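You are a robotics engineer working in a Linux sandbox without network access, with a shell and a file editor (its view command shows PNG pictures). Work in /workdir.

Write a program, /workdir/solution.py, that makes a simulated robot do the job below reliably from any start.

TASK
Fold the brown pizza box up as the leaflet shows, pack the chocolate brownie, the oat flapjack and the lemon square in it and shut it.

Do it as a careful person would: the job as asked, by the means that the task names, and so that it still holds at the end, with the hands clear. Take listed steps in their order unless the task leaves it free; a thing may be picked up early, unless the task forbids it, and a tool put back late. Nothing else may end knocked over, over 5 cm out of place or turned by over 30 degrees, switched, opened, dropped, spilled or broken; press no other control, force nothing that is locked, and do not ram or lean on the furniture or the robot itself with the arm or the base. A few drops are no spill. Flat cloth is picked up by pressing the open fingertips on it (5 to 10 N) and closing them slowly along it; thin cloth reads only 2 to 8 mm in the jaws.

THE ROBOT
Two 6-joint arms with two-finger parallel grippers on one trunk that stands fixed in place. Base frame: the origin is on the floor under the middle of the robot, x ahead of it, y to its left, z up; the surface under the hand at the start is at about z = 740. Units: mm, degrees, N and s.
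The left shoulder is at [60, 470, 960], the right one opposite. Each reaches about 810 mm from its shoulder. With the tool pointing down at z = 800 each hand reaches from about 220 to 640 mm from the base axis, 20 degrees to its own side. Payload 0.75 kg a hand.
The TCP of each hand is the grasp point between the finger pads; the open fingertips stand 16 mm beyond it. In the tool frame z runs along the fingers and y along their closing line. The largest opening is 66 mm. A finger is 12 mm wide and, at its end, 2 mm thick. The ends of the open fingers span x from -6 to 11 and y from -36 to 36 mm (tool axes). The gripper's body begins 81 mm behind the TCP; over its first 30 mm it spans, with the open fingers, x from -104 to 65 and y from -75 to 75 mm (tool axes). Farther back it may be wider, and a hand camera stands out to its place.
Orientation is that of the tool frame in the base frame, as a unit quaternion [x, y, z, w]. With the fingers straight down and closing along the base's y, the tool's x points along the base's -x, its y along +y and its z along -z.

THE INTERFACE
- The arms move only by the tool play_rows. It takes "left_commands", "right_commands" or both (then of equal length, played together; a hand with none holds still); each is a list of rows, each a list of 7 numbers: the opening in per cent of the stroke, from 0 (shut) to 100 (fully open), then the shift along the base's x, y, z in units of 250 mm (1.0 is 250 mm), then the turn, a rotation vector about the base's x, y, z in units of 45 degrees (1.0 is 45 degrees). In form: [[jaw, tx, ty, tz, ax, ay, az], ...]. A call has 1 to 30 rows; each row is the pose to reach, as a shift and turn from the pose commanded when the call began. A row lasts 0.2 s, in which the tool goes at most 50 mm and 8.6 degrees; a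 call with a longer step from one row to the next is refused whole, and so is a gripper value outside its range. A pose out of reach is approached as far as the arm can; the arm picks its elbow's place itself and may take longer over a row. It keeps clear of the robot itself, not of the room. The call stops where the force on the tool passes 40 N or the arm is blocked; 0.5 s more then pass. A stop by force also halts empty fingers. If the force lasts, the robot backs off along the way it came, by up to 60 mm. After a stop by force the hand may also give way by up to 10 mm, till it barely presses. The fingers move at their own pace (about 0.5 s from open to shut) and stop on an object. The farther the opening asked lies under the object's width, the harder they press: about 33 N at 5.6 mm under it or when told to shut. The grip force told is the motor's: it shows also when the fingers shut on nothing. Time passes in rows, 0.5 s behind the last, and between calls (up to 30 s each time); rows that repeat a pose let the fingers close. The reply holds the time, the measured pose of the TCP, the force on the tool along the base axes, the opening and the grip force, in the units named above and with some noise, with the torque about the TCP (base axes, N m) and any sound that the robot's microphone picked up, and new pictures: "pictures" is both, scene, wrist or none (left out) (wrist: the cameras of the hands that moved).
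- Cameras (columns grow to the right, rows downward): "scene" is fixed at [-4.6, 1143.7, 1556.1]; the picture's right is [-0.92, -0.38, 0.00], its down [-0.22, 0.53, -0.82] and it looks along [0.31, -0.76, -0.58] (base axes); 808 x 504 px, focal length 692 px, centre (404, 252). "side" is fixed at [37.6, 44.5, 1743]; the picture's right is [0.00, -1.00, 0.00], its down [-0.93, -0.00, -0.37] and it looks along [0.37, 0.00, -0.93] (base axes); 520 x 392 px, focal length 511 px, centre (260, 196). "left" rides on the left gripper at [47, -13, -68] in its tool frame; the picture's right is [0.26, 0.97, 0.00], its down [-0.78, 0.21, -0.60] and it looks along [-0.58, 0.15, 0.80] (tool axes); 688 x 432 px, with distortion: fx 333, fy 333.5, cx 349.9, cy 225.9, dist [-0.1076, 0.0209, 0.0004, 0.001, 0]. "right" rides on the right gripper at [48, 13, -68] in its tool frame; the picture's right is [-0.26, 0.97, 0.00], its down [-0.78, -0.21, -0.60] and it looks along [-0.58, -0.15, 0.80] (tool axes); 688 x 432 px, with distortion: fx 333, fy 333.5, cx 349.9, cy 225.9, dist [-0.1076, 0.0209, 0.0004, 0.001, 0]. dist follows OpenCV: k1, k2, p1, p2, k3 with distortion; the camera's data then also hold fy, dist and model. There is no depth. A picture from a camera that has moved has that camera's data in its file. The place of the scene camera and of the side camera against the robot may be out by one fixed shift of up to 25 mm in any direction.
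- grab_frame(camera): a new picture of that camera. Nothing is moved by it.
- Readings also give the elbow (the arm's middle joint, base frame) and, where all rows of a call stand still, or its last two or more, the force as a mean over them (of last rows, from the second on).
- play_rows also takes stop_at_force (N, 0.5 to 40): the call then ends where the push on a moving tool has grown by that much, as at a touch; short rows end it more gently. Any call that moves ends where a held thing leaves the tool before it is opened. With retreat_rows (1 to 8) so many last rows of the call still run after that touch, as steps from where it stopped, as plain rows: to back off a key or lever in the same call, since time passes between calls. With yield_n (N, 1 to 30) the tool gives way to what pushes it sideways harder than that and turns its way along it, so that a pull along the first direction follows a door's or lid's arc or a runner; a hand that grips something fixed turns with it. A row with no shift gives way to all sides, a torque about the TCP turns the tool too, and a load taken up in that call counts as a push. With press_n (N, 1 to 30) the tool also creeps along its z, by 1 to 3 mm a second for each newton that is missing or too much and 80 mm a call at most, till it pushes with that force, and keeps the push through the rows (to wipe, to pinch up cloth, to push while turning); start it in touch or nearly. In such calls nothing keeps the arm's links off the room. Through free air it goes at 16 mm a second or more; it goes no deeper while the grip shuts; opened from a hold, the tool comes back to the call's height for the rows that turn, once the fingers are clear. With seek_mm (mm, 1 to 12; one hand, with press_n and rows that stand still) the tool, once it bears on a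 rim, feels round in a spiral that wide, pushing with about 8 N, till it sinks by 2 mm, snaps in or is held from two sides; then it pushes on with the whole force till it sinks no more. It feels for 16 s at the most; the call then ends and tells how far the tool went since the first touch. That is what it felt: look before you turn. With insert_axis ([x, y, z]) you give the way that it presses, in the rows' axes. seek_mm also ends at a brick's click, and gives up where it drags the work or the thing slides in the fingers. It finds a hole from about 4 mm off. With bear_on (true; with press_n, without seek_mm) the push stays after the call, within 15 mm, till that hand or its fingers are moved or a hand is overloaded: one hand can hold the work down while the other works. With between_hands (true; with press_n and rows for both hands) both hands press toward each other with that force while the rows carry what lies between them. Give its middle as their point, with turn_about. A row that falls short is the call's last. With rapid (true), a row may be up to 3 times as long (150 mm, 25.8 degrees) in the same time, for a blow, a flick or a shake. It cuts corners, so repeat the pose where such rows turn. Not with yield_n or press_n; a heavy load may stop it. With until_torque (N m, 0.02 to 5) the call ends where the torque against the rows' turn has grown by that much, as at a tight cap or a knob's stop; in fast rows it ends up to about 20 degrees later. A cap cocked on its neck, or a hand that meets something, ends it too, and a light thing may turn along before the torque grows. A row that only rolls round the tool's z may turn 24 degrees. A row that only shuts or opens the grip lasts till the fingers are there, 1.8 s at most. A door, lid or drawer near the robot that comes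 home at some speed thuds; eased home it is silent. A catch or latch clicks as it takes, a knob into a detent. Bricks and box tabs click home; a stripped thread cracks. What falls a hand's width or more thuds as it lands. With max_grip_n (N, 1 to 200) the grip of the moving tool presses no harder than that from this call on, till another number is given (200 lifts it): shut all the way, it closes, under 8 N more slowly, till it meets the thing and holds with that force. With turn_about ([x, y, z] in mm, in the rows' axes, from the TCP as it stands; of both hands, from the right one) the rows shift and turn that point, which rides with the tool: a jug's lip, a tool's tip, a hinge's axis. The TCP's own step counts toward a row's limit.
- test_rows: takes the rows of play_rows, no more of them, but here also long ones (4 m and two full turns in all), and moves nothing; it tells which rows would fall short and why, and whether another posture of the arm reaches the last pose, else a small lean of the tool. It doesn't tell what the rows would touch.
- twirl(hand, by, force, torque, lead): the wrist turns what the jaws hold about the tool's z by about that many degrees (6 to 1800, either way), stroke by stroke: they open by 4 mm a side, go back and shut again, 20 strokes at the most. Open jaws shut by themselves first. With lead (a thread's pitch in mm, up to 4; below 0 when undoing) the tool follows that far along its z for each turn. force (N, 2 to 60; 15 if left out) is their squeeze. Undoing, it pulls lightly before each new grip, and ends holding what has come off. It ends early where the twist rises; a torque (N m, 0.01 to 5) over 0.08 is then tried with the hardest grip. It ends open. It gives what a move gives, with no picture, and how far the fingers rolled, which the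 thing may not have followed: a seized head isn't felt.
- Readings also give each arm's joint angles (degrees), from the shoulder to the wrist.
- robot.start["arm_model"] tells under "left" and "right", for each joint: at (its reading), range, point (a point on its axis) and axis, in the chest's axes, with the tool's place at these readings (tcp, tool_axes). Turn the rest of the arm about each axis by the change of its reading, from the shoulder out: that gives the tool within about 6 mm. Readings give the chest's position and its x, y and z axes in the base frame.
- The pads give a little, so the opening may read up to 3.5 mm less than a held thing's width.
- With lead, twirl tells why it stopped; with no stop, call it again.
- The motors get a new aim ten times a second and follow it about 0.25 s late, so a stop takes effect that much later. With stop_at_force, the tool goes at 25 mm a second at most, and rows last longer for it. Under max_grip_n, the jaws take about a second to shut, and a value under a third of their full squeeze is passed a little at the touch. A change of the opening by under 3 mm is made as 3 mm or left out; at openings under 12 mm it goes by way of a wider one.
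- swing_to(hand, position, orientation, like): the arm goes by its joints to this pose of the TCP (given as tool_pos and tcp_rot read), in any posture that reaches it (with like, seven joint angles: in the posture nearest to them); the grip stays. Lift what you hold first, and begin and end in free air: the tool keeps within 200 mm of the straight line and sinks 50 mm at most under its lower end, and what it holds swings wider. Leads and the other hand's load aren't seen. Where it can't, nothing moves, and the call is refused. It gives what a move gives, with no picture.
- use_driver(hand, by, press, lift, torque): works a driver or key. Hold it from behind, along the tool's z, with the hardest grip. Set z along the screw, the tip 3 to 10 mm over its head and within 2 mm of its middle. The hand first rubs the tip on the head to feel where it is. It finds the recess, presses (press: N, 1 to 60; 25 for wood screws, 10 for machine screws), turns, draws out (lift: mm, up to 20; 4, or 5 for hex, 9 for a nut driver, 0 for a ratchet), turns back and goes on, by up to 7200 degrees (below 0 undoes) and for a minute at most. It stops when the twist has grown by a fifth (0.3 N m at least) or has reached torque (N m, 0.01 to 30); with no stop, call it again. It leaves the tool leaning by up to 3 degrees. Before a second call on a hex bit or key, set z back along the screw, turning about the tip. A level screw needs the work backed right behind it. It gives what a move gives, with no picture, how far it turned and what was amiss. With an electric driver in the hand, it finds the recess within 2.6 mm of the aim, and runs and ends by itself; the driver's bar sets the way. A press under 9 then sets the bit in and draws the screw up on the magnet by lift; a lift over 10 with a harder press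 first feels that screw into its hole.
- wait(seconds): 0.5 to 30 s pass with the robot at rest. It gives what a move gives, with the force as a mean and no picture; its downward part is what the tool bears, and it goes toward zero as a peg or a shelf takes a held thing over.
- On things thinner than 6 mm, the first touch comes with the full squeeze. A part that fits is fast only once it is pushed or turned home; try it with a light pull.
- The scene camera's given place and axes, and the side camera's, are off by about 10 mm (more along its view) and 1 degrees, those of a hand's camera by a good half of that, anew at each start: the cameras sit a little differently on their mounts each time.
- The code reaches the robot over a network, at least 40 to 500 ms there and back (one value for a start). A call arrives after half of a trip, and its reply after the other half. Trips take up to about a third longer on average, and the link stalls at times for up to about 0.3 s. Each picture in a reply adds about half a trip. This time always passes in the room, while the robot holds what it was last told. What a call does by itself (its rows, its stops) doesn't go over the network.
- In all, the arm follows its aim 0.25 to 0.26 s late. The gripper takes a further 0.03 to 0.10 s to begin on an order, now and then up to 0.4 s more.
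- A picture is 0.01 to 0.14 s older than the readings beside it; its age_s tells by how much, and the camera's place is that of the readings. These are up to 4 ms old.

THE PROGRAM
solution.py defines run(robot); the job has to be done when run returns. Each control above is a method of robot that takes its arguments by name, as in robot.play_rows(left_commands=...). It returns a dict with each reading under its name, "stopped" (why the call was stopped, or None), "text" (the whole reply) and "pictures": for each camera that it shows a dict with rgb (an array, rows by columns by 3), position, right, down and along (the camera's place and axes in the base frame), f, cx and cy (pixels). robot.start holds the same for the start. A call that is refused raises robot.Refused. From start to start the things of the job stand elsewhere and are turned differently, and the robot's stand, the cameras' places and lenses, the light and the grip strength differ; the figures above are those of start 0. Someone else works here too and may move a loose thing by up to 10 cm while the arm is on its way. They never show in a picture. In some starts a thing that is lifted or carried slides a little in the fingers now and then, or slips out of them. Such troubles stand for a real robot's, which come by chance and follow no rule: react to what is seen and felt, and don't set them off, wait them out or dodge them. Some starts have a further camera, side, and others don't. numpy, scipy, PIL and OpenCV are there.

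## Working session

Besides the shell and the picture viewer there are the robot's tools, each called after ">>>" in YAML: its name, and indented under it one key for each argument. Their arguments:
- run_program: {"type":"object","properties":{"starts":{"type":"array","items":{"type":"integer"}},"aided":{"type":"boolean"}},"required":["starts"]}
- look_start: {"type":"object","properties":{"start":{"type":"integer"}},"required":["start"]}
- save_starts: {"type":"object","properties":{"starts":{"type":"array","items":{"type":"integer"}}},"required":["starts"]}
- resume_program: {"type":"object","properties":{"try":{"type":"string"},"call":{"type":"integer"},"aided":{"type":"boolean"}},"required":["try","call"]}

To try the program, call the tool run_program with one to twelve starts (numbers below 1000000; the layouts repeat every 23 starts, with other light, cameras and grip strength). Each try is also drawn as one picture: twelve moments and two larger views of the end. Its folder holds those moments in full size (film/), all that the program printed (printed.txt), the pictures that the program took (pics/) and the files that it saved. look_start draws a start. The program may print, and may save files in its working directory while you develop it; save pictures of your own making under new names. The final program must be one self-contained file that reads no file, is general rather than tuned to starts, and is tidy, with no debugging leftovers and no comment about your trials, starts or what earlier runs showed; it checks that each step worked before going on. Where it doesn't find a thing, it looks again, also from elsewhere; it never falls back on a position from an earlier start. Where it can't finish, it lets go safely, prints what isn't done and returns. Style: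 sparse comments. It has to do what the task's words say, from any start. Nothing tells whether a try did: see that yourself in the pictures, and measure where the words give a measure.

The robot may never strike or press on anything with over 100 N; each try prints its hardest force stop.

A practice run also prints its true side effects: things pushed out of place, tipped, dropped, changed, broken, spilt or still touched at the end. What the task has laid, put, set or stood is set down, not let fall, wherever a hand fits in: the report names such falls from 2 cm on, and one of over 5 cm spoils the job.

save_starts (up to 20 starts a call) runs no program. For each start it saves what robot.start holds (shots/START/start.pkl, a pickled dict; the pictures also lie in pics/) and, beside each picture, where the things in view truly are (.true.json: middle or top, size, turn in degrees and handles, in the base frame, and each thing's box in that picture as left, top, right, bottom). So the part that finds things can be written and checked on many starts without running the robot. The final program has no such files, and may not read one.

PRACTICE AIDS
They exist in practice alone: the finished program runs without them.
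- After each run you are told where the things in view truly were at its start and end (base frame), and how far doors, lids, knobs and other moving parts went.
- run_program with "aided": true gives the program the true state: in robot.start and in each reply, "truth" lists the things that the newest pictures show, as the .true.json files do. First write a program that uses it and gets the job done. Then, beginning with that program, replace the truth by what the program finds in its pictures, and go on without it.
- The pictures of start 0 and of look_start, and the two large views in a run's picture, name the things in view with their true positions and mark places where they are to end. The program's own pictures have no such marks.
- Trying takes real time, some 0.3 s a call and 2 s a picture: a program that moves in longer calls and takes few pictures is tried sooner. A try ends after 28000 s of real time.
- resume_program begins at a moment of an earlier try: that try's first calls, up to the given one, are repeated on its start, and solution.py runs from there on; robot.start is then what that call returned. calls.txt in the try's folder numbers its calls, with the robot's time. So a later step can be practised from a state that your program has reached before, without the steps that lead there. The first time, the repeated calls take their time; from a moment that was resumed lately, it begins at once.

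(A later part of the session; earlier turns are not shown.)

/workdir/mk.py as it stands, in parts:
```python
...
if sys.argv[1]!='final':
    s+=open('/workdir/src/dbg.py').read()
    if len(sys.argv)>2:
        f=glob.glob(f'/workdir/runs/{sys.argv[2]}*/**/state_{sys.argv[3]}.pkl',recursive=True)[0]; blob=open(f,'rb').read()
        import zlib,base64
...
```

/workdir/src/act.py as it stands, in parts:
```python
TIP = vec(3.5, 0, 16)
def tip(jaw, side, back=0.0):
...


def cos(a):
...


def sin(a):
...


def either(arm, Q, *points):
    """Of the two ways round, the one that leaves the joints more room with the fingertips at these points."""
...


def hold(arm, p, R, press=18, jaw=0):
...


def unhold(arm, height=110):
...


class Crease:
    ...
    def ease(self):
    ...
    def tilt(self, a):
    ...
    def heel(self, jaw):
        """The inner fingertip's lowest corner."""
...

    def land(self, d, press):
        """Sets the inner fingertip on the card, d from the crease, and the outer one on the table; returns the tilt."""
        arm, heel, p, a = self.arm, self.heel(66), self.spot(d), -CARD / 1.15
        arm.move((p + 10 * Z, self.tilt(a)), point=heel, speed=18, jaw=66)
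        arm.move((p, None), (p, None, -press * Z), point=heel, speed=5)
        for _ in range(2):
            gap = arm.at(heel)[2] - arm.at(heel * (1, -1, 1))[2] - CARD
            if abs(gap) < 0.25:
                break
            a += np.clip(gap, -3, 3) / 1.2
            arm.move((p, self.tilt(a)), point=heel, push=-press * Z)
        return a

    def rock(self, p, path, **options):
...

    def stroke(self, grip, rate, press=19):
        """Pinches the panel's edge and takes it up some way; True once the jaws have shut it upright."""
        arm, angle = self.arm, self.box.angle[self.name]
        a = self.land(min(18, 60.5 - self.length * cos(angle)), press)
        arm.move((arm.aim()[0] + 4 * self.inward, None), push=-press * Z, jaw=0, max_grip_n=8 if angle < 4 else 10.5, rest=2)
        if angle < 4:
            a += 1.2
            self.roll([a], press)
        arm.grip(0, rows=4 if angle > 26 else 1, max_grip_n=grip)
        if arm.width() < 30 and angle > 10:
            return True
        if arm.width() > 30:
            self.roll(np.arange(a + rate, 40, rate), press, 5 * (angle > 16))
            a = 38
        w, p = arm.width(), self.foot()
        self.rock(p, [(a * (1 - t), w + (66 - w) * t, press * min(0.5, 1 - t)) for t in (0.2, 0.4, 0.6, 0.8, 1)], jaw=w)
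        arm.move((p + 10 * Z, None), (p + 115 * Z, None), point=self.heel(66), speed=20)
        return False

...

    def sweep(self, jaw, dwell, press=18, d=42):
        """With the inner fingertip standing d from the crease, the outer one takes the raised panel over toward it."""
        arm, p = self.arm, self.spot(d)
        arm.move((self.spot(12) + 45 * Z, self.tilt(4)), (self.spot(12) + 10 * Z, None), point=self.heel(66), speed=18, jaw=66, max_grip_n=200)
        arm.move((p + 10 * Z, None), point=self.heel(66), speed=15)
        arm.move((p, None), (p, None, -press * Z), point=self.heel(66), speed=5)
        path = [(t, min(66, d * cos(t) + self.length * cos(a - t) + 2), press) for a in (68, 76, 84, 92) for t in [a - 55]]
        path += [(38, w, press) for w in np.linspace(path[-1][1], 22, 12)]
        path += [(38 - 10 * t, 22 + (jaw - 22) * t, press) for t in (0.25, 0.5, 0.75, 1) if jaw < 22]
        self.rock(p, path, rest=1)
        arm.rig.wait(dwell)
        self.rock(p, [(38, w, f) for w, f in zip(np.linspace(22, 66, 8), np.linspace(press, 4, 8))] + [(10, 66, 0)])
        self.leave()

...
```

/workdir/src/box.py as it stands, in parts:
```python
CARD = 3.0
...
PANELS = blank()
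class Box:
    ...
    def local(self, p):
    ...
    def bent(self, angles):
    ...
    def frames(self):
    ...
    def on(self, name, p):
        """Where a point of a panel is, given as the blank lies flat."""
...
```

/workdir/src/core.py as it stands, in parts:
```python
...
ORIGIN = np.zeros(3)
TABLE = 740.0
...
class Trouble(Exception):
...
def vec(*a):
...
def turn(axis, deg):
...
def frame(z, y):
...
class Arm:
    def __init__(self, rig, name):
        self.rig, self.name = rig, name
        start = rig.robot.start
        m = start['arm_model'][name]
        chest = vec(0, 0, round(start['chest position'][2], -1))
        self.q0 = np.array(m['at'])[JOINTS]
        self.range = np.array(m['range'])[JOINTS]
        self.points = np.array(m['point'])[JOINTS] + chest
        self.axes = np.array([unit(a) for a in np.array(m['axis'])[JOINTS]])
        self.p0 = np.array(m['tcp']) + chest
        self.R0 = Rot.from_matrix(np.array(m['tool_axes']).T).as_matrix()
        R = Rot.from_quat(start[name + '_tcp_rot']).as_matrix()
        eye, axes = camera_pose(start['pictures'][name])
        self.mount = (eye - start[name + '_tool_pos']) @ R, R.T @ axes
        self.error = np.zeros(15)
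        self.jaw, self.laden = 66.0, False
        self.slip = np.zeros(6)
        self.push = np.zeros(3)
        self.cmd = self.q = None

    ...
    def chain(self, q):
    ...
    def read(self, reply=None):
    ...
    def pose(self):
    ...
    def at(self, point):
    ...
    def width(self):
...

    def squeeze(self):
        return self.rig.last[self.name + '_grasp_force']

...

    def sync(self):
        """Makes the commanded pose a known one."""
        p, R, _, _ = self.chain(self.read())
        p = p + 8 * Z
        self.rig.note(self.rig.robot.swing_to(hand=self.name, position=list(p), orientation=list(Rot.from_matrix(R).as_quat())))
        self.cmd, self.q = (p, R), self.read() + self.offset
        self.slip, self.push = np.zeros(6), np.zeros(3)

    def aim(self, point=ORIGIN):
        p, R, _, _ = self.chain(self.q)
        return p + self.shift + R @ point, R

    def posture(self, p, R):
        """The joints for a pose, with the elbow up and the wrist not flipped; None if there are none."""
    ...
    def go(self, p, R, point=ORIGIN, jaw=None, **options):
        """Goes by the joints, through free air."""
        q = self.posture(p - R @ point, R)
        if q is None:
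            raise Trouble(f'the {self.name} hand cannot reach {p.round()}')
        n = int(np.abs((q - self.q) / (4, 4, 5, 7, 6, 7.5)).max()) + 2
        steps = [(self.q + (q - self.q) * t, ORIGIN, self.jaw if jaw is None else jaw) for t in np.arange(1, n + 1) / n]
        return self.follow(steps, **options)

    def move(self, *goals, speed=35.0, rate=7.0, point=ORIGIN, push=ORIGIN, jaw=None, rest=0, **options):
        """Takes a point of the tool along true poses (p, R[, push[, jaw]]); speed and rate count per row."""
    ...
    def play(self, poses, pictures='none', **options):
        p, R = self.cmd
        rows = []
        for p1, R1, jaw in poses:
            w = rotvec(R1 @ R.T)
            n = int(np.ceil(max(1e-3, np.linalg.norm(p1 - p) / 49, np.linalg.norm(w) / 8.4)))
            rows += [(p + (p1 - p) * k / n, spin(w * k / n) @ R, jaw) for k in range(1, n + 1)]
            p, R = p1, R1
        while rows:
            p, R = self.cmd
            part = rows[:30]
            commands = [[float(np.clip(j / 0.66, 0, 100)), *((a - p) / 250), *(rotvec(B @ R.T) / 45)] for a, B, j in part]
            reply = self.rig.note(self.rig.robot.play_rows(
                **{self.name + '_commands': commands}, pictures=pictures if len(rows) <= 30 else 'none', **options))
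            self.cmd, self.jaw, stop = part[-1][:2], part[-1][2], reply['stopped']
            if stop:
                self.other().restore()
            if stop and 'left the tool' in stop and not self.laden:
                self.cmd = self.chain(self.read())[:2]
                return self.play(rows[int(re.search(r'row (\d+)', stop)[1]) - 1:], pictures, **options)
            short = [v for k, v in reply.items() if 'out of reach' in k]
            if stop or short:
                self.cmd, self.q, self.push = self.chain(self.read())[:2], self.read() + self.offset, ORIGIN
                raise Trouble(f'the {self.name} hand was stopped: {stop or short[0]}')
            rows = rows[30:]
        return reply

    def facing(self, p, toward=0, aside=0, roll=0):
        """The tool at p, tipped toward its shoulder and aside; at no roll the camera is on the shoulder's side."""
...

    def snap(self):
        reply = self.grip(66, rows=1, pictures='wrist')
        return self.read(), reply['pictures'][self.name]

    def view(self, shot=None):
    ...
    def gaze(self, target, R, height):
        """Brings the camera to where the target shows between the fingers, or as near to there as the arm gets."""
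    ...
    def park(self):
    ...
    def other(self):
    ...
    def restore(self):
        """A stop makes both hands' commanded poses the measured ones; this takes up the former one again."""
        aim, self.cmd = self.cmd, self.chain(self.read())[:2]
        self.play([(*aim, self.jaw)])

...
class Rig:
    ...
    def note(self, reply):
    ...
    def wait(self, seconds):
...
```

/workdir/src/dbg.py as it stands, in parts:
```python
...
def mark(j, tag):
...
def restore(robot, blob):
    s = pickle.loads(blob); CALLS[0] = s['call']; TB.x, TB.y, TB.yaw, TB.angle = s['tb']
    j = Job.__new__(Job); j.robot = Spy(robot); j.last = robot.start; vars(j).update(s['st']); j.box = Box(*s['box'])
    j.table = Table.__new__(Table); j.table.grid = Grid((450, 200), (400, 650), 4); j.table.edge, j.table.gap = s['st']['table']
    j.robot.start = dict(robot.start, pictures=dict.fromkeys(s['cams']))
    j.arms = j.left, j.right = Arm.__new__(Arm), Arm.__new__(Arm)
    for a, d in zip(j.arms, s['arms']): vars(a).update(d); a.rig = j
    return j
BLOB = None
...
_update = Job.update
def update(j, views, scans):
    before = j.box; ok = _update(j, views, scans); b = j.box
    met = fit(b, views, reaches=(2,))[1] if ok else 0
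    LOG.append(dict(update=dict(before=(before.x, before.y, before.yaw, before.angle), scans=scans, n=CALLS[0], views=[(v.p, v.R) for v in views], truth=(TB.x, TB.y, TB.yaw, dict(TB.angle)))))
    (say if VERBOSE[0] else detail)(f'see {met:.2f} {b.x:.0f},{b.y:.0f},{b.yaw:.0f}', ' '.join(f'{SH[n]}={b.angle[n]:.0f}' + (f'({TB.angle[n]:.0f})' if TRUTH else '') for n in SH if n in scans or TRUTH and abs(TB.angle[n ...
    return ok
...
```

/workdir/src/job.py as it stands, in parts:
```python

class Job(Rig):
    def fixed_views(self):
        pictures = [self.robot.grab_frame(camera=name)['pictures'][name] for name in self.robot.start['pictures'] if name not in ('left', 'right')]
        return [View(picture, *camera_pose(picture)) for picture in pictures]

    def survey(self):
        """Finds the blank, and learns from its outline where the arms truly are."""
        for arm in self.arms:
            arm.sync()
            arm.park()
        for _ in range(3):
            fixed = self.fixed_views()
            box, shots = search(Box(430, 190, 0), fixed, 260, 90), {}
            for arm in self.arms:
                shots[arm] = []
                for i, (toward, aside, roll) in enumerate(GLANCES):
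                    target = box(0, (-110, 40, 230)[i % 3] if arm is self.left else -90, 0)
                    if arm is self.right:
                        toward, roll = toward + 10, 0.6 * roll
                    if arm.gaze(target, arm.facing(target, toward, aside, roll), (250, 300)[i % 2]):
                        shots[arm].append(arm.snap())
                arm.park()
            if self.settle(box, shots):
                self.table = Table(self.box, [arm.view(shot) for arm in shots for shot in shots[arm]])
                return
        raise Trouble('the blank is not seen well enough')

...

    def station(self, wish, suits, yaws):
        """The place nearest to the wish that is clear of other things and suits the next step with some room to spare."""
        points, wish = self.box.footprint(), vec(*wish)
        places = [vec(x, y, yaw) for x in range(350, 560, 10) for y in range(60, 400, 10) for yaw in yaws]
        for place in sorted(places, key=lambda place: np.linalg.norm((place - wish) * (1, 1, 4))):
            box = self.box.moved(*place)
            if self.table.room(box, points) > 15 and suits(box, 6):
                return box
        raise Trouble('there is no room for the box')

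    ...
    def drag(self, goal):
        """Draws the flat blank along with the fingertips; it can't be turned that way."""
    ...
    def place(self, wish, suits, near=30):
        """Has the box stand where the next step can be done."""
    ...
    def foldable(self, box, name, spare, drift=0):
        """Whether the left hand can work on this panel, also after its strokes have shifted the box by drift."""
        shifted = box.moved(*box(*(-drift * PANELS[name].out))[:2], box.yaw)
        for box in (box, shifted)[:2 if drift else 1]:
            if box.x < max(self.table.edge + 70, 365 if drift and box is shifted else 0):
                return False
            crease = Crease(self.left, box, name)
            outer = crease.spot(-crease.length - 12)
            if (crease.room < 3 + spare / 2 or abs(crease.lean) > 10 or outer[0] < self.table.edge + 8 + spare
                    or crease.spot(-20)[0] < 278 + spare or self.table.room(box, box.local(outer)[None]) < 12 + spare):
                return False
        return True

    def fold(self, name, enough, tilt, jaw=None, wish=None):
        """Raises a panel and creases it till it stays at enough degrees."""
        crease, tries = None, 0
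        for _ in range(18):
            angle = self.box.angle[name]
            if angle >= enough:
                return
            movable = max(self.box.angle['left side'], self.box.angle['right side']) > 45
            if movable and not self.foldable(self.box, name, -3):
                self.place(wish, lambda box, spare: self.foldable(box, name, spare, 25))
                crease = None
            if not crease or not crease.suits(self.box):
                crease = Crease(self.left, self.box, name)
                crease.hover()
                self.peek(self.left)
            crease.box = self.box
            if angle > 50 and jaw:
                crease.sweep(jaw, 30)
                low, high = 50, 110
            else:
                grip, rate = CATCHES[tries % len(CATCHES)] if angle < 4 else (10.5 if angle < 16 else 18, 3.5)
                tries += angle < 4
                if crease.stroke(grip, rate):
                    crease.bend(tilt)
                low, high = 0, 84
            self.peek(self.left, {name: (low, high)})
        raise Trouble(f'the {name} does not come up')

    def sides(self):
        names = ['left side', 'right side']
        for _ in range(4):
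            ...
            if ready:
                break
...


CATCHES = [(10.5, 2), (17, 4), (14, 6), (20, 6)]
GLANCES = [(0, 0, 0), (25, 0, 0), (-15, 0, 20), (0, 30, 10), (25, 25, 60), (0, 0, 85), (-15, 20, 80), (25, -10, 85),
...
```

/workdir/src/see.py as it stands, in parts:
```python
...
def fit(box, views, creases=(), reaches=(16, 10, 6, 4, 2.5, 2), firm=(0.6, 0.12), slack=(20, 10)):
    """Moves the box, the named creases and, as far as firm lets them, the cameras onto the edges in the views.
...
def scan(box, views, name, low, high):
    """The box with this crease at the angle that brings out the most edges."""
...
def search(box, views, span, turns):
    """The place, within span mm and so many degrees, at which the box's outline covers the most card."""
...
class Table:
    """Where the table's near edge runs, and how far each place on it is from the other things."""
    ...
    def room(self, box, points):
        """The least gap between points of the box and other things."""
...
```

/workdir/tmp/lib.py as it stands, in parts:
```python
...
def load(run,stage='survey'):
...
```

```bash
cd /workdir; python3 - <<'E'
s=open('/workdir/src/core.py').read()
a=s.index('    def sync(');b=s.index('    def aim(')
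s=s[:a]+'''    def sync(self):
        """Makes the commanded pose a known one, which after a stop it is only roughly; needs free air."""
        if self.adrift:
            p, R, _, _ = self.chain(self.read())
            p = p + 8 * Z
            self.rig.note(self.rig.robot.swing_to(hand=self.name, position=list(p), orientation=list(Rot.from_matrix(R).as_quat()),
                                                  like=list(self.rig.last[self.name + '_joint angles'])))
            self.cmd, self.q, self.adrift = (p, R), self.read() + self.offset, False
            self.slip, self.push = np.zeros(6), np.zeros(3)

'''+s[b:]
s=s.replace("self.jaw, self.laden = 66.0, False","self.jaw, self.laden, self.adrift = 66.0, False, True")
s=s.replace('''        q = self.posture(p - R @ point, R)
        if q is None:''','''        self.sync()
        q = self.posture(p - R @ point, R)
        if q is None:''')
s=s.replace('''            if stop:
                self.other().restore()
''','''            if stop:
                self.adrift = True
                self.other().restore()
''')
s=s.replace('''                self.cmd, self.q, self.push = self.chain(self.read())[:2], self.read() + self.offset, ORIGIN
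''','''                self.cmd, self.q, self.push, self.adrift = self.chain(self.read())[:2], self.read() + self.offset, ORIGIN, True
''')
s=s.replace('''        aim, self.cmd = self.cmd, self.chain(self.read())[:2]
''','''        aim, self.cmd, self.adrift = self.cmd, self.chain(self.read())[:2], True
''')
s=s.replace('''    def snap(self):
''','''    def snap(self):
        self.sync()
''')
s=s.replace('''    def squeeze(self):''','''    def force(self):
        return np.array(self.rig.last[self.name + '_force'])

    def squeeze(self):''')
open('/workdir/src/core.py','w').write(s)

s=open('/workdir/src/act.py').read()
s=s.replace('''    def land(self, d, press):
        """Sets the inner fingertip on the card, d from the crease, and the outer one on the table; returns the tilt."""''','''    def touch(self, p):
        """Presses the inner fingertip down on p; returns the press to ask for from there on."""
        self.arm.move((p, None), (p, None, -19 * Z), point=self.heel(66), speed=5)
        return 19 + np.clip(24 - self.arm.force()[2], -8, 4)

    def land(self, d):
        """Sets the inner fingertip on the card, d from the crease, and the outer one on the table; returns tilt and press."""''')
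s=s.replace('''        arm.move((p, None), (p, None, -press * Z), point=heel, speed=5)
        for _''','''        press = self.touch(p)
        for _''')
s=s.replace('''push=-press * Z)
        return a
''','''push=-press * Z)
        return a, press
''')
s=s.replace("def stroke(self, grip, rate, press=19):","def stroke(self, grip, rate):").replace("a = self.land(min(18, 60.5 - self.length * cos(angle)), press)","a, press = self.land(min(18, 60.5 - self.length * cos(angle)))")
s=s.replace("def sweep(self, jaw, dwell, press=18, d=42):","def sweep(self, jaw, dwell, d=42):").replace('''        arm.move((p, None), (p, None, -press * Z), point=self.heel(66), speed=5)
        path =''','''        press = self.touch(p) - 1
        path =''')
s+='''

def withdraw(arm):
    """Takes the hand up out of whatever it was at."""
    p, R = arm.pose()
    if p[2] < TABLE + 200:
        jaw = max(arm.jaw, arm.width() + 12) if arm.width() > 1.5 else arm.jaw
        for lift in (ORIGIN, 20 * (Z - R[:, 2]), 20 * (Z - R[:, 2]) + max(0, TABLE + 160 - p[2]) * Z):
            try:
                arm.move((p + lift, R), speed=12, jaw=min(jaw, 66), rest=1)
            except Trouble:
                pass
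    arm.park()


def fold_ear(arm, box, name, peak, dwell):
    """Pushes an ear round with the shut fingers."""
    sx, sy = np.sign(PANELS[name].hinge[:2])

    def pin(angle, gap=0):
        return box.bent({name: angle}).on(name, vec(sx * 130, sy * 118, -10 - gap)) - 20 * Z

    start = box.angle[name]
    arm.go(pin(start, 8) + 60 * Z, either(arm, box.R @ frame(-Z, X), pin(start), pin(90), pin(peak)), point=TIP, jaw=0)
    arm.move((pin(start, 8), None), point=TIP, speed=15)
    arm.move(*[(pin(angle), None) for angle in np.linspace(start, peak, 16)], point=TIP, rest=2)
    if dwell:
        arm.rig.wait(dwell)
    arm.move(*[(pin(angle), None) for angle in np.linspace(peak, 85, 8)], (pin(85) + 60 * Z, None), point=TIP, speed=15)


def front_pose(box, u, z, lean, jaw=0, push=0, press=0, side=0):
    """The hand at the front wall, with its leading fingertip u inside the wall's crease."""
    R = box.R @ turn(X, lean) @ turn(Y, -side) @ frame(-Z, Y)
    return box(0, u - 89, z) - R @ tip(jaw, 1), R, box.R @ vec(0, push, -press), jaw


def under_front(box, angle, lean, push=3):
    return front_pose(box, -3 - 40 * cos(angle), 40 * sin(angle), lean, 0, push * sin(angle))


def raising(box):
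    """Poses that wedge the fingertips under the front wall and push it upright."""
    return ([front_pose(box, u, z, 40, 0, push) for u, z, push in ((-105, 60, 0), (-75, 4, 0), (-58, 3, 0), (-50, 3, 3))]
            + [under_front(box, angle, 40) for angle in range(10, 95, 12)])


# The leading fingertip's way over the wall top and down inside: share of the sideways lean, u, z, lean, jaw, push, press.
ROLL = [(0, -16, 50, 45, 8, 3, 0), (0, 0, 62, 42, 25, 3, 0), (0, 18, 66, 38, 42, 2, 0), (0, 24.5, 60, 33, 44, 0, 4), (0.3, 28, 50, 22, 41, 0, 7),
        (0.7, 29.5, 39, 10, 38, -2, 8), (1, 25.5, 28.5, 2, 31, -2, 6), (1, 16.5, 21, -1, 20, 0, 4), (1, 12, 19, -1, 13, 0, 3),
        (1, 9, 18, -1, 8, 0, 3), (1, 8, 18, -1, 0, 0, 3), (1, 24, 19, -1, 40, 0, 0)]


def rolling(box, side):
    return [front_pose(box, *row, side=side * share) for share, *row in ROLL]
'''
open('/workdir/src/act.py','w').write(s)

s=open('/workdir/src/job.py').read()
s=s.replace('''        for arm in self.arms:
            arm.sync()
            arm.park()
''','''        for arm in self.arms:
            arm.sync()
        for arm in self.arms:
            arm.park()
''')
s=s.replace('''class Job(Rig):
''','''class Job(Rig):
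    def __init__(self, robot):
        super().__init__(robot)
        self.box = self.table = None
        self.unsure = {}

''')
a=s.index('    def update(');b=s.index('    def station(')
s=s[:a]+'''    def update(self, views):
        """Brings the box up to date from these views, if they show it; unsure holds ranges for the creases just worked on."""
        loose = {name: 4 for name, angle in self.box.angle.items() if angle}
        box, met, _ = fit(self.box, views, {**loose, **dict.fromkeys(self.unsure, 30)}, reaches=(25, 16, 10, 6, 4, 2.5, 2))
        if self.unsure:
            box = box.bent(self.box.angle)
            for name, span in self.unsure.items():
                box = scan(box, views, name, *span)
            box, met, _ = fit(box, views, {**loose, **dict.fromkeys(self.unsure, 4)}, reaches=(4, 2.5, 2))
        if met > 0.7:
            self.box, self.unsure = box, {}
        return met > 0.7

    def peek(self, arm):
        """Looks at the box from where the hand is, and from farther off if that doesn't do."""
        if not self.update([arm.view()]):
            p, R = arm.aim()
            self.look(arm)
            arm.go(p, R)

    def look(self, arm):
        for attempt in range(4):
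            views = []
            for toward, roll in ((5, 20 - 30 * attempt), (15, 70 - 50 * attempt)):
                target = self.box(0, 30, 0)
                if arm.gaze(target, arm.facing(target, toward, 0, roll), 290):
                    views.append(arm.view())
            if views and self.update(views):
                return
            self.box = search(self.box, views + self.fixed_views(), 120, 30)
            if views and self.update(views):
                return
        raise Trouble('the box is not found')

    def persist(self, step, *args):
        """Does a step; after a mishap the hands draw back, look again and take it up from what is then seen."""
        for remaining in (2, 1, 0):
            try:
                return step(*args)
            except Trouble as trouble:
                if not remaining:
                    raise
                print(f'{trouble}; trying again')
                for arm in self.arms:
                    withdraw(arm)
                self.look(self.left)

'''+s[b:]
s=s.replace("            if box.x < max(self.table.edge + 70, 365 if drift and box is shifted else 0):","            if box.x < max(self.table.edge + 70, 372) + spare:")
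s=s.replace('''                crease.sweep(jaw, 30)
                low, high = 50, 110
''','''                self.unsure = {name: (50, 110)}
                crease.sweep(jaw, 30)
''').replace('''                tries += angle < 4
''','''                tries += angle < 4
                self.unsure = {name: (0, 84)}
''').replace('''                low, high = 0, 84
            self.peek(self.left, {name: (low, high)})''','''            self.peek(self.left)''')
a=s.index('    def sides(');b=s.index('\n\nCATCHES')
s=s[:a]+'''    def first_side(self):
        """The side wall to begin with; the flat blank is dragged till there is one within reach."""
        for _ in range(4):
            for name in SIDES:
                if self.foldable(self.box, name, 0, 20):
                    return name
            wish = self.box.x - 40, self.box.y + 70, 0
            self.drag(self.station(wish, lambda box, spare: self.foldable(box, SIDES[0], 2 * spare, 20), [self.box.yaw]))
        raise Trouble('the blank cannot be moved')

    def sides(self):
        first = max(SIDES, key=self.box.angle.get)
        if self.box.angle[first] < 15:
            first = self.first_side()
        for name in sorted(SIDES, key=lambda name: name != first):
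            wish = 400 if name == SIDES[0] else 430, 235, 0
            if name != first:
                self.place(wish, lambda box, spare: self.foldable(box, name, spare, 25), near=60)
            self.fold(name, 76, 44, 22, wish)
            self.box = self.box.bent({name.replace('side', end + ' ear'): -4 for end in ('front', 'back')})

    def front_anchor(self, box, x):
        return box(x, -165, CARD), box.R @ turn(X, 35) @ frame(-Z, Y)

    def ears(self):
        def suits(box, spare):
            anchors = [(p - R @ TIP + h * Z, R) for x in (-50, 50) for p, R in [self.front_anchor(box, x)] for h in (0, 70)]
            return (self.at_front(box, spare) and self.right.ease(anchors) > 0
                    and all(self.left.ease([(p - R @ TIP, R)]) > 0 for p in (box(105, -125, 28), box(-105, 125, 28))
                            for R in [either(self.left, box.R @ frame(-Z, X), p)]))

        for attempt in range(4):
            todo = [name for name in EARS if self.box.angle[name] < (78 if 'front' in name else 84)]
            if not todo:
                return
            self.place((400, 225, -5), suits, near=40)
            for x in (50, -50):
                names = [name for name in todo if (name == 'right front ear') == (x < 0)]
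                if names:
                    hold(self.right, *self.front_anchor(self.box, x))
                    for name in names:
                        self.unsure[name] = 50, 110
                        fold_ear(self.left, self.box, name, 168, 10 * attempt)
                        self.box = self.box.bent({name: 88})
                    unhold(self.right, 60)
            withdraw(self.right)
            self.look(self.left)
        raise Trouble('the ears do not stay in')

    def base_anchor(self, box):
        return box(0, 25, CARD), box.R @ turn(X, -27) @ frame(-Z, Y)

    def at_front(self, box, spare):
        """Whether the hands can raise the front wall here."""
        p, R = self.base_anchor(box)
        return (box.x > max(self.table.edge + 85, 372) + spare and self.table.room(box, np.array([(0, -205, 0)])) > spare
                and self.right.ease([pose[:2] for pose in raising(box)[::2]]) > spare / 2 and self.left.ease([(p - R @ TIP, R)]) > 0)

    def front_wall(self):
        if self.box.angle['front'] < 10:
            self.fold('top', 40, 10, wish=(400, 225, 0))
        for _ in range(4):
            if self.box.angle['front'] > 35:
                return
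            self.place((400, 215, -5), self.at_front, near=60)
            hold(self.left, *self.base_anchor(self.box), 20)
            way = raising(self.box)
            self.unsure = {'front': (0, 90), 'top': (30, 90)}
            self.right.go(*way[0][:2], jaw=0)
            self.right.move(way[1], speed=12, max_grip_n=200)
            self.right.move(*way[2:], speed=4, rate=3, rest=1)
            self.wait(20)
            self.right.move(*[under_front(self.box, angle, 40, 0) for angle in (80, 65, 50, 40)], front_pose(self.box, -80, 40, 40), speed=8)
            self.right.move(front_pose(self.box, -110, 130, 40))
            self.right.park()
            unhold(self.left)
            self.box = self.box.bent({'front': 50})
            self.look(self.left)
        raise Trouble('the front wall does not come up')
'''+s[b:]
s=s.replace("CATCHES =","SIDES = 'left side', 'right side'\nEARS = 'left front ear', 'left back ear', 'right back ear', 'right front ear'\nCATCHES =")
open('/workdir/src/job.py','w').write(s)
s=open('/workdir/src/dbg.py').read()
s=s.replace("def update(j, views, scans):\n    before = j.box; ok = _update(j, views, scans)","def update(j, views):\n    before = j.box; scans = dict(j.unsure); ok = _update(j, views)")
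s=s.replace("    j.table = Table.__new__","    j.unsure = s['st'].get('unsure', {})\n    j.table = Table.__new__")
s=s.replace("vars(a).update(d); a.rig = j","a.adrift = False; vars(a).update(d); a.rig = j")
open('/workdir/src/dbg.py','w').write(s)
E
cat > exp/b.py <<'E'
STEPS='sides ears front_wall'.split()
@guard
def run(j):
    if not BLOB: j.survey(); mark(j,'survey')
    for s in STEPS[STEPS.index(STAGE)+1 if STAGE in STEPS else 0:]: j.persist(getattr(j,s)); mark(j,s)
E
sed -i "s#    if len(sys.argv)>2:#    s+=f'STAGE={(sys.argv+[0,0])[3]!r}\\\\n'\n    if len(sys.argv)>2:#; s#f=glob.glob(f'/workdir/runs/{sys.argv\[2\]}\*/\*\*/state_{sys.argv\[3\]}.pkl',recursive=True)\[0\]#f=sorted(glob.glob(f'/workdir/runs/{sys.argv[2]}*/**/state_{sys.argv[3]}.pkl',recursive=True),key=len)[0]#" mk.py; cat mk.py | head -9; python3 mk.py b 072_start16 sides
```

```text
import sys,pickle,py_compile,glob
# mk.py EXP [RUN STAGE]
s=''.join(open(f'/workdir/src/{f}.py').read() for f in('core','box','see','act','job'))
if sys.argv[1]!='final':
    s+=open('/workdir/src/dbg.py').read()
    s+=f'STAGE={(sys.argv+[0,0])[3]!r}\n'
    if len(sys.argv)>2:
        f=sorted(glob.glob(f'/workdir/runs/{sys.argv[2]}*/**/state_{sys.argv[3]}.pkl',recursive=True),key=len)[0]; blob=open(f,'rb').read()
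        import zlib,base64
/workdir/runs/072_start16/state_sides.pkl call 148
```

>>> resume_program:
  try: "072_start16"
  call: 148
  aided: true

```text
start 16: the program ran to its end; ended at 1809 s after 334 calls; force stops 0; side effects: none; picture: runs/074_start16/film.png
truly, at the start (base frame, mm): brown pizza box middle [361.0, 100.0, 741.0], turned -25.0 degrees; chocolate brownie middle [534.0, -275.0, 758.0], turned -6.0 degrees; brown pizza box inside top [362.0, 102.0, 743.0], turned -25.0 degrees; oat flapjack middle [551.0, -197.0, 757.0], turned -16.0 degrees; lemon square middle [568.0, -118.0, 757.0], turned -9.0 degrees; brown pizza box front wall middle [313.0, -2.0, 741.0], turned to -0.0 degrees (shut 90.0, open 0.0); brown pizza box wall top middle [301.0, -27.0, 741.0], turned to -0.0 degrees (shut 90.0, open 0.0); brown pizza box right side middle [459.0, 54.0, 741.0], turned to 0.0 degrees (shut 90.0, open 0.0); brown pizza box left side middle [263.0, 147.0, 741.0], turned to 0.0 degrees (shut 90.0, open 0.0); brown pizza box inner wall middle [290.0, -51.0, 741.0], turned to 0.0 degrees (shut 90.0, open 0.0); brown pizza box right front ear middle [410.0, -49.0, 741.0], turned to -0.0 degrees (shut 90.0, open 0.0); brown pizza box left front ear middle [214.0, 43.0, 741.0], turned to -0.0 degrees (shut 90.0, open 0.0); brown pizza box back wall middle [409.0, 203.0, 741.0], turned to -0.0 degrees (shut 90.0, open 0.0); brown pizza box right back ear middle [507.0, 156.0, 741.0], turned to 0.0 degrees (shut 90.0, open 0.0); brown pizza box left back ear middle [311.0, 248.0, 741.0], turned to 0.0 degrees (shut 90.0, open 0.0); brown pizza box lid middle [455.0, 301.0, 741.0], turned to 0.0 degrees (shut 90.0, open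 0.0)
truly, at the end (base frame, mm): brown pizza box middle [402.0, 223.0, 742.0], turned 1.0 degrees; chocolate brownie middle [534.0, -275.0, 758.0], turned -6.0 degrees; brown pizza box inside top [402.0, 225.0, 743.0], turned 1.0 degrees; oat flapjack middle [551.0, -197.0, 757.0], turned -16.0 degrees; lemon square middle [568.0, -118.0, 757.0], turned -9.0 degrees; brown pizza box left back ear middle [313.0, 334.0, 765.0], turned to 0.1 degrees (shut 90.0, open 0.0); brown pizza box back wall middle [400.0, 336.0, 741.0], turned to 0.0 degrees (shut 90.0, open 0.0); brown pizza box left lid wing middle [299.0, 445.0, 742.0], turned to 0.0 degrees (shut 90.0, open 0.0); brown pizza box lid middle [398.0, 444.0, 741.0], turned to 0.0 degrees (shut 90.0, open 0.0); brown pizza box right back ear middle [487.0, 337.0, 765.0], turned to 0.8 degrees (shut 90.0, open 0.0); brown pizza box left side middle [315.0, 221.0, 766.0], turned to 83.2 degrees (shut 90.0, open 0.0); brown pizza box right lid wing middle [496.0, 449.0, 742.0], turned to 0.0 degrees (shut 90.0, open 0.0); brown pizza box right side middle [490.0, 225.0, 765.0], turned to 80.6 degrees (shut 90.0, open 0.0); brown pizza box lid flap middle [396.0, 547.0, 742.0], turned to 0.0 degrees (shut 90.0, open 0.0); brown pizza box left front ear middle [317.0, 106.0, 765.0], turned to -0.6 degrees (shut 90.0, open 0.0); brown pizza box front wall middle [404.0, 110.0, 742.0], turned to -0.0 degrees (shut 90.0, open 0.0)
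truly, parts that move: brown pizza box front wall turns from 90 (shut) to 0 (open) degrees: -0 at the start, -1.2 to 0.1 on the way, -0 at the end; brown pizza box wall top turns from 90 (shut) to 0 (open) degrees: -0 at the start, -0.3 to 0.2 on the way, -0 at the end; brown pizza box right side turns from 90 (shut) to 0 (open) degrees: 0 at the start, 0 to 135.9 on the way, 80.6 at the end; brown pizza box left side turns from 90 (shut) to 0 (open) degrees: 0 at the start, 0 to 141.2 on the way, 83.2 at the end; brown pizza box inner wall turns from 90 (shut) to 0 (open) degrees: 0 at the start, 0 to 0.8 on the way, 0.1 at the end; brown pizza box right front ear turns from 90 (shut) to 0 (open) degrees: -0 at the start, -2.9 to 3.6 on the way, 2.6 at the end; brown pizza box left front ear turns from 90 (shut) to 0 (open) degrees: -0 at the start, -13.3 to 1.4 on the way, -0.6 at the end; brown pizza box back wall turns from 90 (shut) to 0 (open) degrees: -0 at the start, -0.3 to 0.2 on the way, 0 at the end
182 see 0.82 377,237,8 LFE=70(-0) RFE=99(3) LBE=50(0) RBE=50(1)
192 see 0.82 399,219,0 LFE=70(-0) RFE=100(3) LBE=50(0) RBE=50(1)
220 see 0.82 400,221,0 LFE=52(-0) RFE=100(3) LBE=50(0) RBE=53(1)
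248 see 0.79 400,222,0 LFE=55(-1) RFE=100(3) LBE=59(0) RBE=53(1)
276 see 0.78 401,222,1 LFE=53(-1) RFE=100(3) LBE=65(0) RBE=53(1)
the ears do not stay in; trying again
282 see 0.78 401,222,1 LFE=54(-1) RFE=100(3) LBE=65(0) RBE=53(1)
307 see 0.79 401,224,1 LFE=52(-1) RFE=100(3) LBE=59(0) RBE=53(1)
335 see 0.80 401,224,1 LFE=53(-1) RFE=100(3) LBE=62(0) RBE=53(1)
363 see 0.77 401,224,1 LFE=104(-1) RFE=100(3) LBE=65(0) RBE=53(1)
386 see 0.79 401,225,1 LFE=103(-1) RFE=100(3) LBE=62(0) RBE=53(1)
the ears do not stay in; trying again
392 see 0.79 402,225,1 LFE=103(-1) RFE=100(3) LBE=62(0) RBE=53(1)
413 see 0.80 402,225,1 LFE=103(-1) RFE=100(3) LBE=59(0) RBE=53(1)
436 see 0.78 402,226,1 LFE=103(-1) RFE=100(3) LBE=65(0) RBE=53(1)
459 see 0.80 402,227,1 LFE=102(-1) RFE=100(3) LBE=53(0) RBE=53(1)
482 see 0.80 403,228,1 LFE=102(-1) RFE=100(3) LBE=50(0) RBE=50(1)
482 TROUBLE the ears do not stay in ['persist', 'ears']
```

```bash
cd /workdir; sed -n '1,14p' runs/074_start16/detail.txt | cut -c1-110; grep -n "ear" dev/box.py | head; grep -h "ear" runs/04[0-9]*/printed.txt | head -8
```

```text
149 ears.hold.go r[  47 -177   87] F[-9 -9  2] w0/26 T 400,224,0 LS=84 RS=81 LFE=-7 RFE=-1 LBE=-7 RBE=-1
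150 ears.hold.move r[  49 -167   10] F[-10 -10   2] w0/26
151 ears.hold.move r[  49 -165    3] F[ 4  3 25] w0/26 T 400,226,0
152 ears.fold_ear.go l[-111 -117   83] F[ 5 -8 -2] w0/26
153 ears.fold_ear.move l[-112 -118   25] F[ 0 -1  4] w0/27
154 ears.fold_ear.move l[-73 -60  28] F[ 5 -7 -3] w0/26 T 402,226,-1 LS=114 LFE=0
155 ears.fold_ear.move l[ -60 -101   87] F[ 0  0 -5] w0/26 LS=85 LFE=1
156 ears.fold_ear.go l[-111  114   84] F[ 6 -3 -2] w0/26
157 ears.fold_ear.move l[-112  115   25] F[ 1 -1  2] w0/26
158 ears.fold_ear.move l[-71  56  28] F[ 4 -2 -2] w0/25 T 404,227,-1 LS=112 LFE=-0 LBE=0
159 ears.fold_ear.move l[-58 100  88] F[ 0  1 -4] w0/26 T 411,229,-4 LS=85
160 ears.fold_ear.go l[113 116  81] F[-9  2  0] w0/26
161 ears.fold_ear.move l[115 117  23] F[2 0 4] w0/26 RS=85 RBE=7
162 ears.fold_ear.move l[76 60 29] F[-7  4  3] w0/26 T 396,224,1 RS=107 RBE=1
20:                (' front ear', name + ' side', (108, -85.7), (0, -1), [(87, -145.5), (120, -145.5), (130, -127.5), (130, -85.7), (87, -85.7)]),
21:                (' back ear', name + ' side', (108, 85.7), (0, 1), [(87, 85.7), (130, 85.7), (130, 119.5), (120.3, 140), (87, 140)]),
!! 7 heard: click, click
heard: click, click
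```

```bash
cd /workdir; for f in $(grep -l "fold_ear(L" runs/0[3-6]*/solution.py | head -40); do d=$(dirname $f); grep -l "LFE" $d/printed.txt 2>/dev/null; done | head; grep -h "LFE\|LBE" runs/0[345]*/printed.txt | cut -c1-170 | head -24; sed -n '150,158p' runs/074_start16/calls.txt | cut -c1-200
```

```text
runs/032_start17/printed.txt
runs/057_start17/printed.txt
10 swept l[-48  39   2] F[-7  3 27] w22/0 box 381,139,0 LS=138 LFE=-9 LBE=-9
13 rest box 387,138,0 LS=81 LFE=-1 LBE=-1
18 ear l[-67 -64  22] F[ 5 -7  2] w2/34 box 371,212,5 LS=83 LFE=141
22 ear box 366,216,10 LS=81 LFE=76
24  box 366,216,10 LS=81 RS=83 LFE=76
32  box 379,202,1 LS=81 RS=83 LFE=76
38 ear l[-63  54  22] F[ 1  0 12] w2/33 box 373,202,0 LS=88 LBE=144
42 ear box 375,199,-1 LS=81 LBE=77
44  box 375,199,-1 LS=81 RS=83 LFE=76 LBE=77
56  box 388,189,6 LS=81 RS=80 LFE=76 LBE=77 RBE=77
68  box 422,224,-17 LS=81 RS=79 LFE=76 RFE=72 LBE=77 RBE=77
76  box 379,199,0 LS=81 RS=79 LFE=76 RFE=72 LBE=77 RBE=77
117  box 377,229,-4 LS=81 RS=79 WT=21 IW=3 LFE=75 RFE=72 LBE=76 RBE=76
125  box 371,132,0 LS=81 RS=79 WT=21 IW=3 LFE=75 RFE=72 LBE=76 RBE=76
135 roll r[   1 -110   68] F[-6 -9  5] w35/0 LS=79 RS=76 FW=47 WT=58 IW=12 LFE=77 RFE=75
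137 roll r[  1 -88  73] F[-5 -9  4] w50/0 LS=76 FW=67 WT=55 IW=10 LFE=83 RFE=82
139 roll r[  1 -73  71] F[-6 -8  5] w50/0 FW=78 LFE=88 RFE=88
141 roll r[  1 -63  68] F[-5 -8  5] w50/1 FW=87 LFE=100 RFE=100
143 roll r[  0 -55  59] F[ -7 -15  11] w43/0 LS=81 RS=81 FW=93 WT=58 IW=16 LFE=112 RFE=112
147 roll r[  2 -52  50] F[ -8 -15  20] w37/13 LS=84 RS=84 FW=92 WT=45 IW=52 LFE=110 RFE=110
149  box 374,133,1 LS=84 RS=84 FW=92 WT=45 IW=52 LFE=110 RFE=110 LBE=76 RBE=62
2  box 374,133,1 LS=84 RS=84 FW=92 WT=45 IW=52 LFE=110 RFE=110 LBE=76 RBE=62
4 phi 2 r 31 r[  2 -53  48] F[ 9 13  0] w44/0 FW=86 WT=56 IW=47 LFE=91 RFE=89
6 phi 15 r 30 r[  2 -58  34] F[-6 -6  6] w42/1 WT=54 IW=75 LFE=89
150 437.1 s play_rows
151 439.7 s play_rows
152 442.2 s play_rows
153 444.1 s play_rows
154 448.6 s play_rows
155 451.9 s play_rows
156 454.8 s play_rows
157 456.7 s play_rows
158 461.2 s play_rows
```

```bash
cd /workdir; python3 - <<'E'
s=open('/workdir/src/act.py').read()
a=s.index('def fold_ear(');b=s.index('def front_pose(')
s=s[:a]+'''def ear_pose(box, name, angle, side, gap=0):
    """The open hand with one finger's flat inner face behind an ear: low down at first, or the side wall would give instead."""
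    sx, sy = np.sign(PANELS[name].hinge[:2])
    wall = PANELS[name].parent
    outward = box.bent({wall: 90, name: min(angle, 55)}).frames()[name][0] @ -Z
    R = frame(-Z, side * outward)
    p = box.bent({wall: 88, name: angle}).on(name, vec(sx * np.interp(angle, (50, 120), (97, 113)), sy * 123, -gap))
    rim = 9 * np.sign(R[:, 0] @ (box.on(name, PANELS[name].hinge) - box.bent({wall: 88, name: 30}).on(name, vec(sx * 97, sy * 123, 0))))
    return p - R @ (tip(36, side) + rim * X), R


def ear_way(arm, box, name):
    """The room that the joints have in folding an ear, and the finger that gives it."""
    return max((arm.ease([ear_pose(box, name, angle, side) for angle in (0, 55, 110, 168)]), side) for side in (1, -1))


def fold_ear(arm, box, name, dwell):
    start, side = box.angle[name], ear_way(arm, box, name)[1]
    p, R = ear_pose(box, name, start, side, 12)
    arm.go(vec(*p[:2], TABLE + 105), R, jaw=36)
    arm.move((p, R), speed=15)
    arm.move(*[ear_pose(box, name, angle, side) for angle in np.linspace(start, 168, 20)], rest=2)
    arm.rig.wait(dwell)
    back = [ear_pose(box, name, angle, side) for angle in np.linspace(168, 75, 8)]
    arm.move(*back, (vec(*back[-1][0][:2], TABLE + 105), None), speed=15)


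'''+s[b:]
open('/workdir/src/act.py','w').write(s)
s=open('/workdir/src/job.py').read()
s=s.replace('''                    and all(self.left.ease([(p - R @ TIP, R)]) > 0 for p in (box(105, -125, 28), box(-105, 125, 28))
                            for R in [either(self.left, box.R @ frame(-Z, X), p)]))''','''                    and all(ear_way(self.left, box, name)[0] > spare / 2 for name in EARS))''')
s=s.replace("self.unsure[name] = 50, 110","self.unsure[name] = -6, 111").replace("fold_ear(self.left, self.box, name, 168, 10 * attempt)","fold_ear(self.left, self.box, name, 5 + 8 * attempt)")
s=s.replace("met > 0.7","met > 0.8")
open('/workdir/src/job.py','w').write(s)
E
cat > tmp/t12.py <<'E'
exec(open('/workdir/tmp/lib.py').read())
j,L=load('072_start16','sides'); print(j.left.range)
for n in EARS:
    r,s=ear_way(j.left,j.box,n); print(n,r,s,[j.box.local(p+R@tip(36,s)).round() for p,R in[ear_pose(j.box,n,a,s) for a in(0,55,90,168)]])
E
python3 tmp/t12.py; python3 mk.py b 072_start16 sides
```

```text
[[-175.  175.]
 [-104.   70.]
 [   2.  178.]
 [-175.  175.]
 [-105.  126.]
 [-175.  175.]]
left front ear 28.858559535868586 -1 [array([ -86., -132.,   14.]), array([ -47., -113.,   17.]), array([-40., -92.,  25.]), array([-68., -55.,  31.])]
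left back ear 42.61947828163258 -1 [array([-86., 132.,  14.]), array([-47., 113.,  17.]), array([-40.,  92.,  25.]), array([-68.,  55.,  31.])]
right back ear 32.6883971991804 1 [array([ 86., 132.,  14.]), array([ 47., 113.,  17.]), array([40., 92., 25.]), array([68., 55., 31.])]
right front ear 13.378275096871768 -1 [array([  86., -132.,   14.]), array([  47., -113.,   17.]), array([ 40., -92.,  25.]), array([ 68., -55.,  31.])]
/workdir/runs/072_start16/state_sides.pkl call 148
```

>>> resume_program:
  try: "072_start16"
  call: 148
  aided: true

```text
start 16: the program ran to its end; ended at 689 s after 84 calls; force stops 0; side effects: none; picture: runs/075_start16/film.png
truly, at the start (base frame, mm): brown pizza box middle [361.0, 100.0, 741.0], turned -25.0 degrees; chocolate brownie middle [534.0, -275.0, 758.0], turned -6.0 degrees; brown pizza box inside top [362.0, 102.0, 743.0], turned -25.0 degrees; oat flapjack middle [551.0, -197.0, 757.0], turned -16.0 degrees; lemon square middle [568.0, -118.0, 757.0], turned -9.0 degrees; brown pizza box front wall middle [313.0, -2.0, 741.0], turned to -0.0 degrees (shut 90.0, open 0.0); brown pizza box wall top middle [301.0, -27.0, 741.0], turned to -0.0 degrees (shut 90.0, open 0.0); brown pizza box right side middle [459.0, 54.0, 741.0], turned to 0.0 degrees (shut 90.0, open 0.0); brown pizza box left side middle [263.0, 147.0, 741.0], turned to 0.0 degrees (shut 90.0, open 0.0); brown pizza box inner wall middle [290.0, -51.0, 741.0], turned to 0.0 degrees (shut 90.0, open 0.0); brown pizza box right front ear middle [410.0, -49.0, 741.0], turned to -0.0 degrees (shut 90.0, open 0.0); brown pizza box left front ear middle [214.0, 43.0, 741.0], turned to -0.0 degrees (shut 90.0, open 0.0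); brown pizza box back wall middle [409.0, 203.0, 741.0], turned to -0.0 degrees (shut 90.0, open 0.0); brown pizza box right back ear middle [507.0, 156.0, 741.0], turned to 0.0 degrees (shut 90.0, open 0.0); brown pizza box left back ear middle [311.0, 248.0, 741.0], turned to 0.0 degrees (shut 90.0, open 0.0); brown pizza box lid middle [455.0, 301.0, 741.0], turned to 0.0 degrees (shut 90.0, open 0.0)
truly, at the end (base frame, mm): brown pizza box middle [400.0, 226.0, 742.0], turned 0.0 degrees; chocolate brownie middle [534.0, -275.0, 758.0], turned -6.0 degrees; brown pizza box inside top [400.0, 228.0, 743.0], turned 0.0 degrees; oat flapjack middle [551.0, -197.0, 757.0], turned -16.0 degrees; lemon square middle [568.0, -118.0, 757.0], turned -9.0 degrees; brown pizza box left side middle [309.0, 226.0, 764.0], turned to 71.1 degrees (shut 90.0, open 0.0); brown pizza box left front ear middle [336.0, 142.0, 774.0], turned to 92.7 degrees (shut 90.0, open 0.0); brown pizza box left back ear middle [334.0, 313.0, 773.0], turned to 88.8 degrees (shut 90.0, open 0.0); brown pizza box right back ear middle [470.0, 313.0, 775.0], turned to 87.6 degrees (shut 90.0, open 0.0); brown pizza box right side middle [495.0, 226.0, 763.0], turned to 65.1 degrees (shut 90.0, open 0.0); brown pizza box front wall middle [400.0, 113.0, 742.0], turned to -0.0 degrees (shut 90.0, open 0.0); brown pizza box back wall middle [401.0, 340.0, 741.0], turned to 0.0 degrees (shut 90.0, open 0.0); brown pizza box wall top middle [400.0, 86.0, 742.0], turned to -0.2 degrees (shut 90.0, open 0.0); brown pizza box right front ear middle [495.0, 111.0, 763.0], turned to -1.4 degrees (shut 90.0, open 0.0); brown pizza box inner wall middle [400.0, 59.0, 741.0], turned to 0.2 degrees (shut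 90.0, open 0.0); brown pizza box left lid wing middle [303.0, 451.0, 742.0], turned to 0.0 degrees (shut 90.0, open 0.0)
truly, parts that move: brown pizza box front wall turns from 90 (shut) to 0 (open) degrees: -0 at the start, -0.3 to 0.7 on the way, -0 at the end; brown pizza box wall top turns from 90 (shut) to 0 (open) degrees: -0 at the start, -0.3 to -0 on the way, -0.2 at the end; brown pizza box right side turns from 90 (shut) to 0 (open) degrees: 0 at the start, 0 to 80.9 on the way, 65.1 at the end; brown pizza box left side turns from 90 (shut) to 0 (open) degrees: 0 at the start, 0 to 84.4 on the way, 71.1 at the end; brown pizza box inner wall turns from 90 (shut) to 0 (open) degrees: 0 at the start, 0 to 0.4 on the way, 0.2 at the end; brown pizza box right front ear turns from 90 (shut) to 0 (open) degrees: -0 at the start, -4.6 to -0 on the way, -1.4 at the end; brown pizza box left front ear turns from 90 (shut) to 0 (open) degrees: -0 at the start, -7.2 to 157.5 on the way, 92.7 at the end; brown pizza box back wall turns from 90 (shut) to 0 (open) degrees: -0 at the start, -0.8 to 0.1 on the way, 0 at the end
186 see 0.00 401,230,0 LS=85(71) RS=80(65) LFE=88(93) RFE=88(-1) LBE=88(89) RBE=88(88)
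188 see 0.00 425,234,0 LS=85(71) RS=80(65) LFE=88(93) RFE=88(-1) LBE=88(89) RBE=88(88)
192 see 0.00 425,234,0 LS=85(71) RS=80(65) LFE=88(93) RFE=88(-1) LBE=88(89) RBE=88(88)
194 see 0.00 425,230,0 LS=85(71) RS=80(65) LFE=88(93) RFE=88(-1) LBE=88(89) RBE=88(88)
198 see 0.00 425,230,0 LS=85(71) RS=80(65) LFE=88(93) RFE=88(-1) LBE=88(89) RBE=88(88)
200 see 0.00 425,234,0 LS=85(71) RS=80(65) LFE=88(93) RFE=88(-1) LBE=88(89) RBE=88(88)
204 see 0.00 425,234,0 LS=85(71) RS=80(65) LFE=88(93) RFE=88(-1) LBE=88(89) RBE=88(88)
206 see 0.00 425,230,0 LS=85(71) RS=80(65) LFE=88(93) RFE=88(-1) LBE=88(89) RBE=88(88)
the box is not found; trying again
212 see 0.00 425,230,0 LS=85(71) RS=80(65) LFE=88(93) RFE=88(-1) LBE=88(89) RBE=88(88)
214 see 0.00 425,234,0 LS=85(71) RS=80(65) LFE=88(93) RFE=88(-1) LBE=88(89) RBE=88(88)
218 see 0.00 425,234,0 LS=85(71) RS=80(65) LFE=88(93) RFE=88(-1) LBE=88(89) RBE=88(88)
220 see 0.00 425,230,0 LS=85(71) RS=80(65) LFE=88(93) RFE=88(-1) LBE=88(89) RBE=88(88)
224 see 0.00 425,230,0 LS=85(71) RS=80(65) LFE=88(93) RFE=88(-1) LBE=88(89) RBE=88(88)
226 see 0.00 425,234,0 LS=85(71) RS=80(65) LFE=88(93) RFE=88(-1) LBE=88(89) RBE=88(88)
230 see 0.00 425,234,0 LS=85(71) RS=80(65) LFE=88(93) RFE=88(-1) LBE=88(89) RBE=88(88)
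232 see 0.00 425,230,0 LS=85(71) RS=80(65) LFE=88(93) RFE=88(-1) LBE=88(89) RBE=88(88)
232 TROUBLE the box is not found ['persist', 'look']
```

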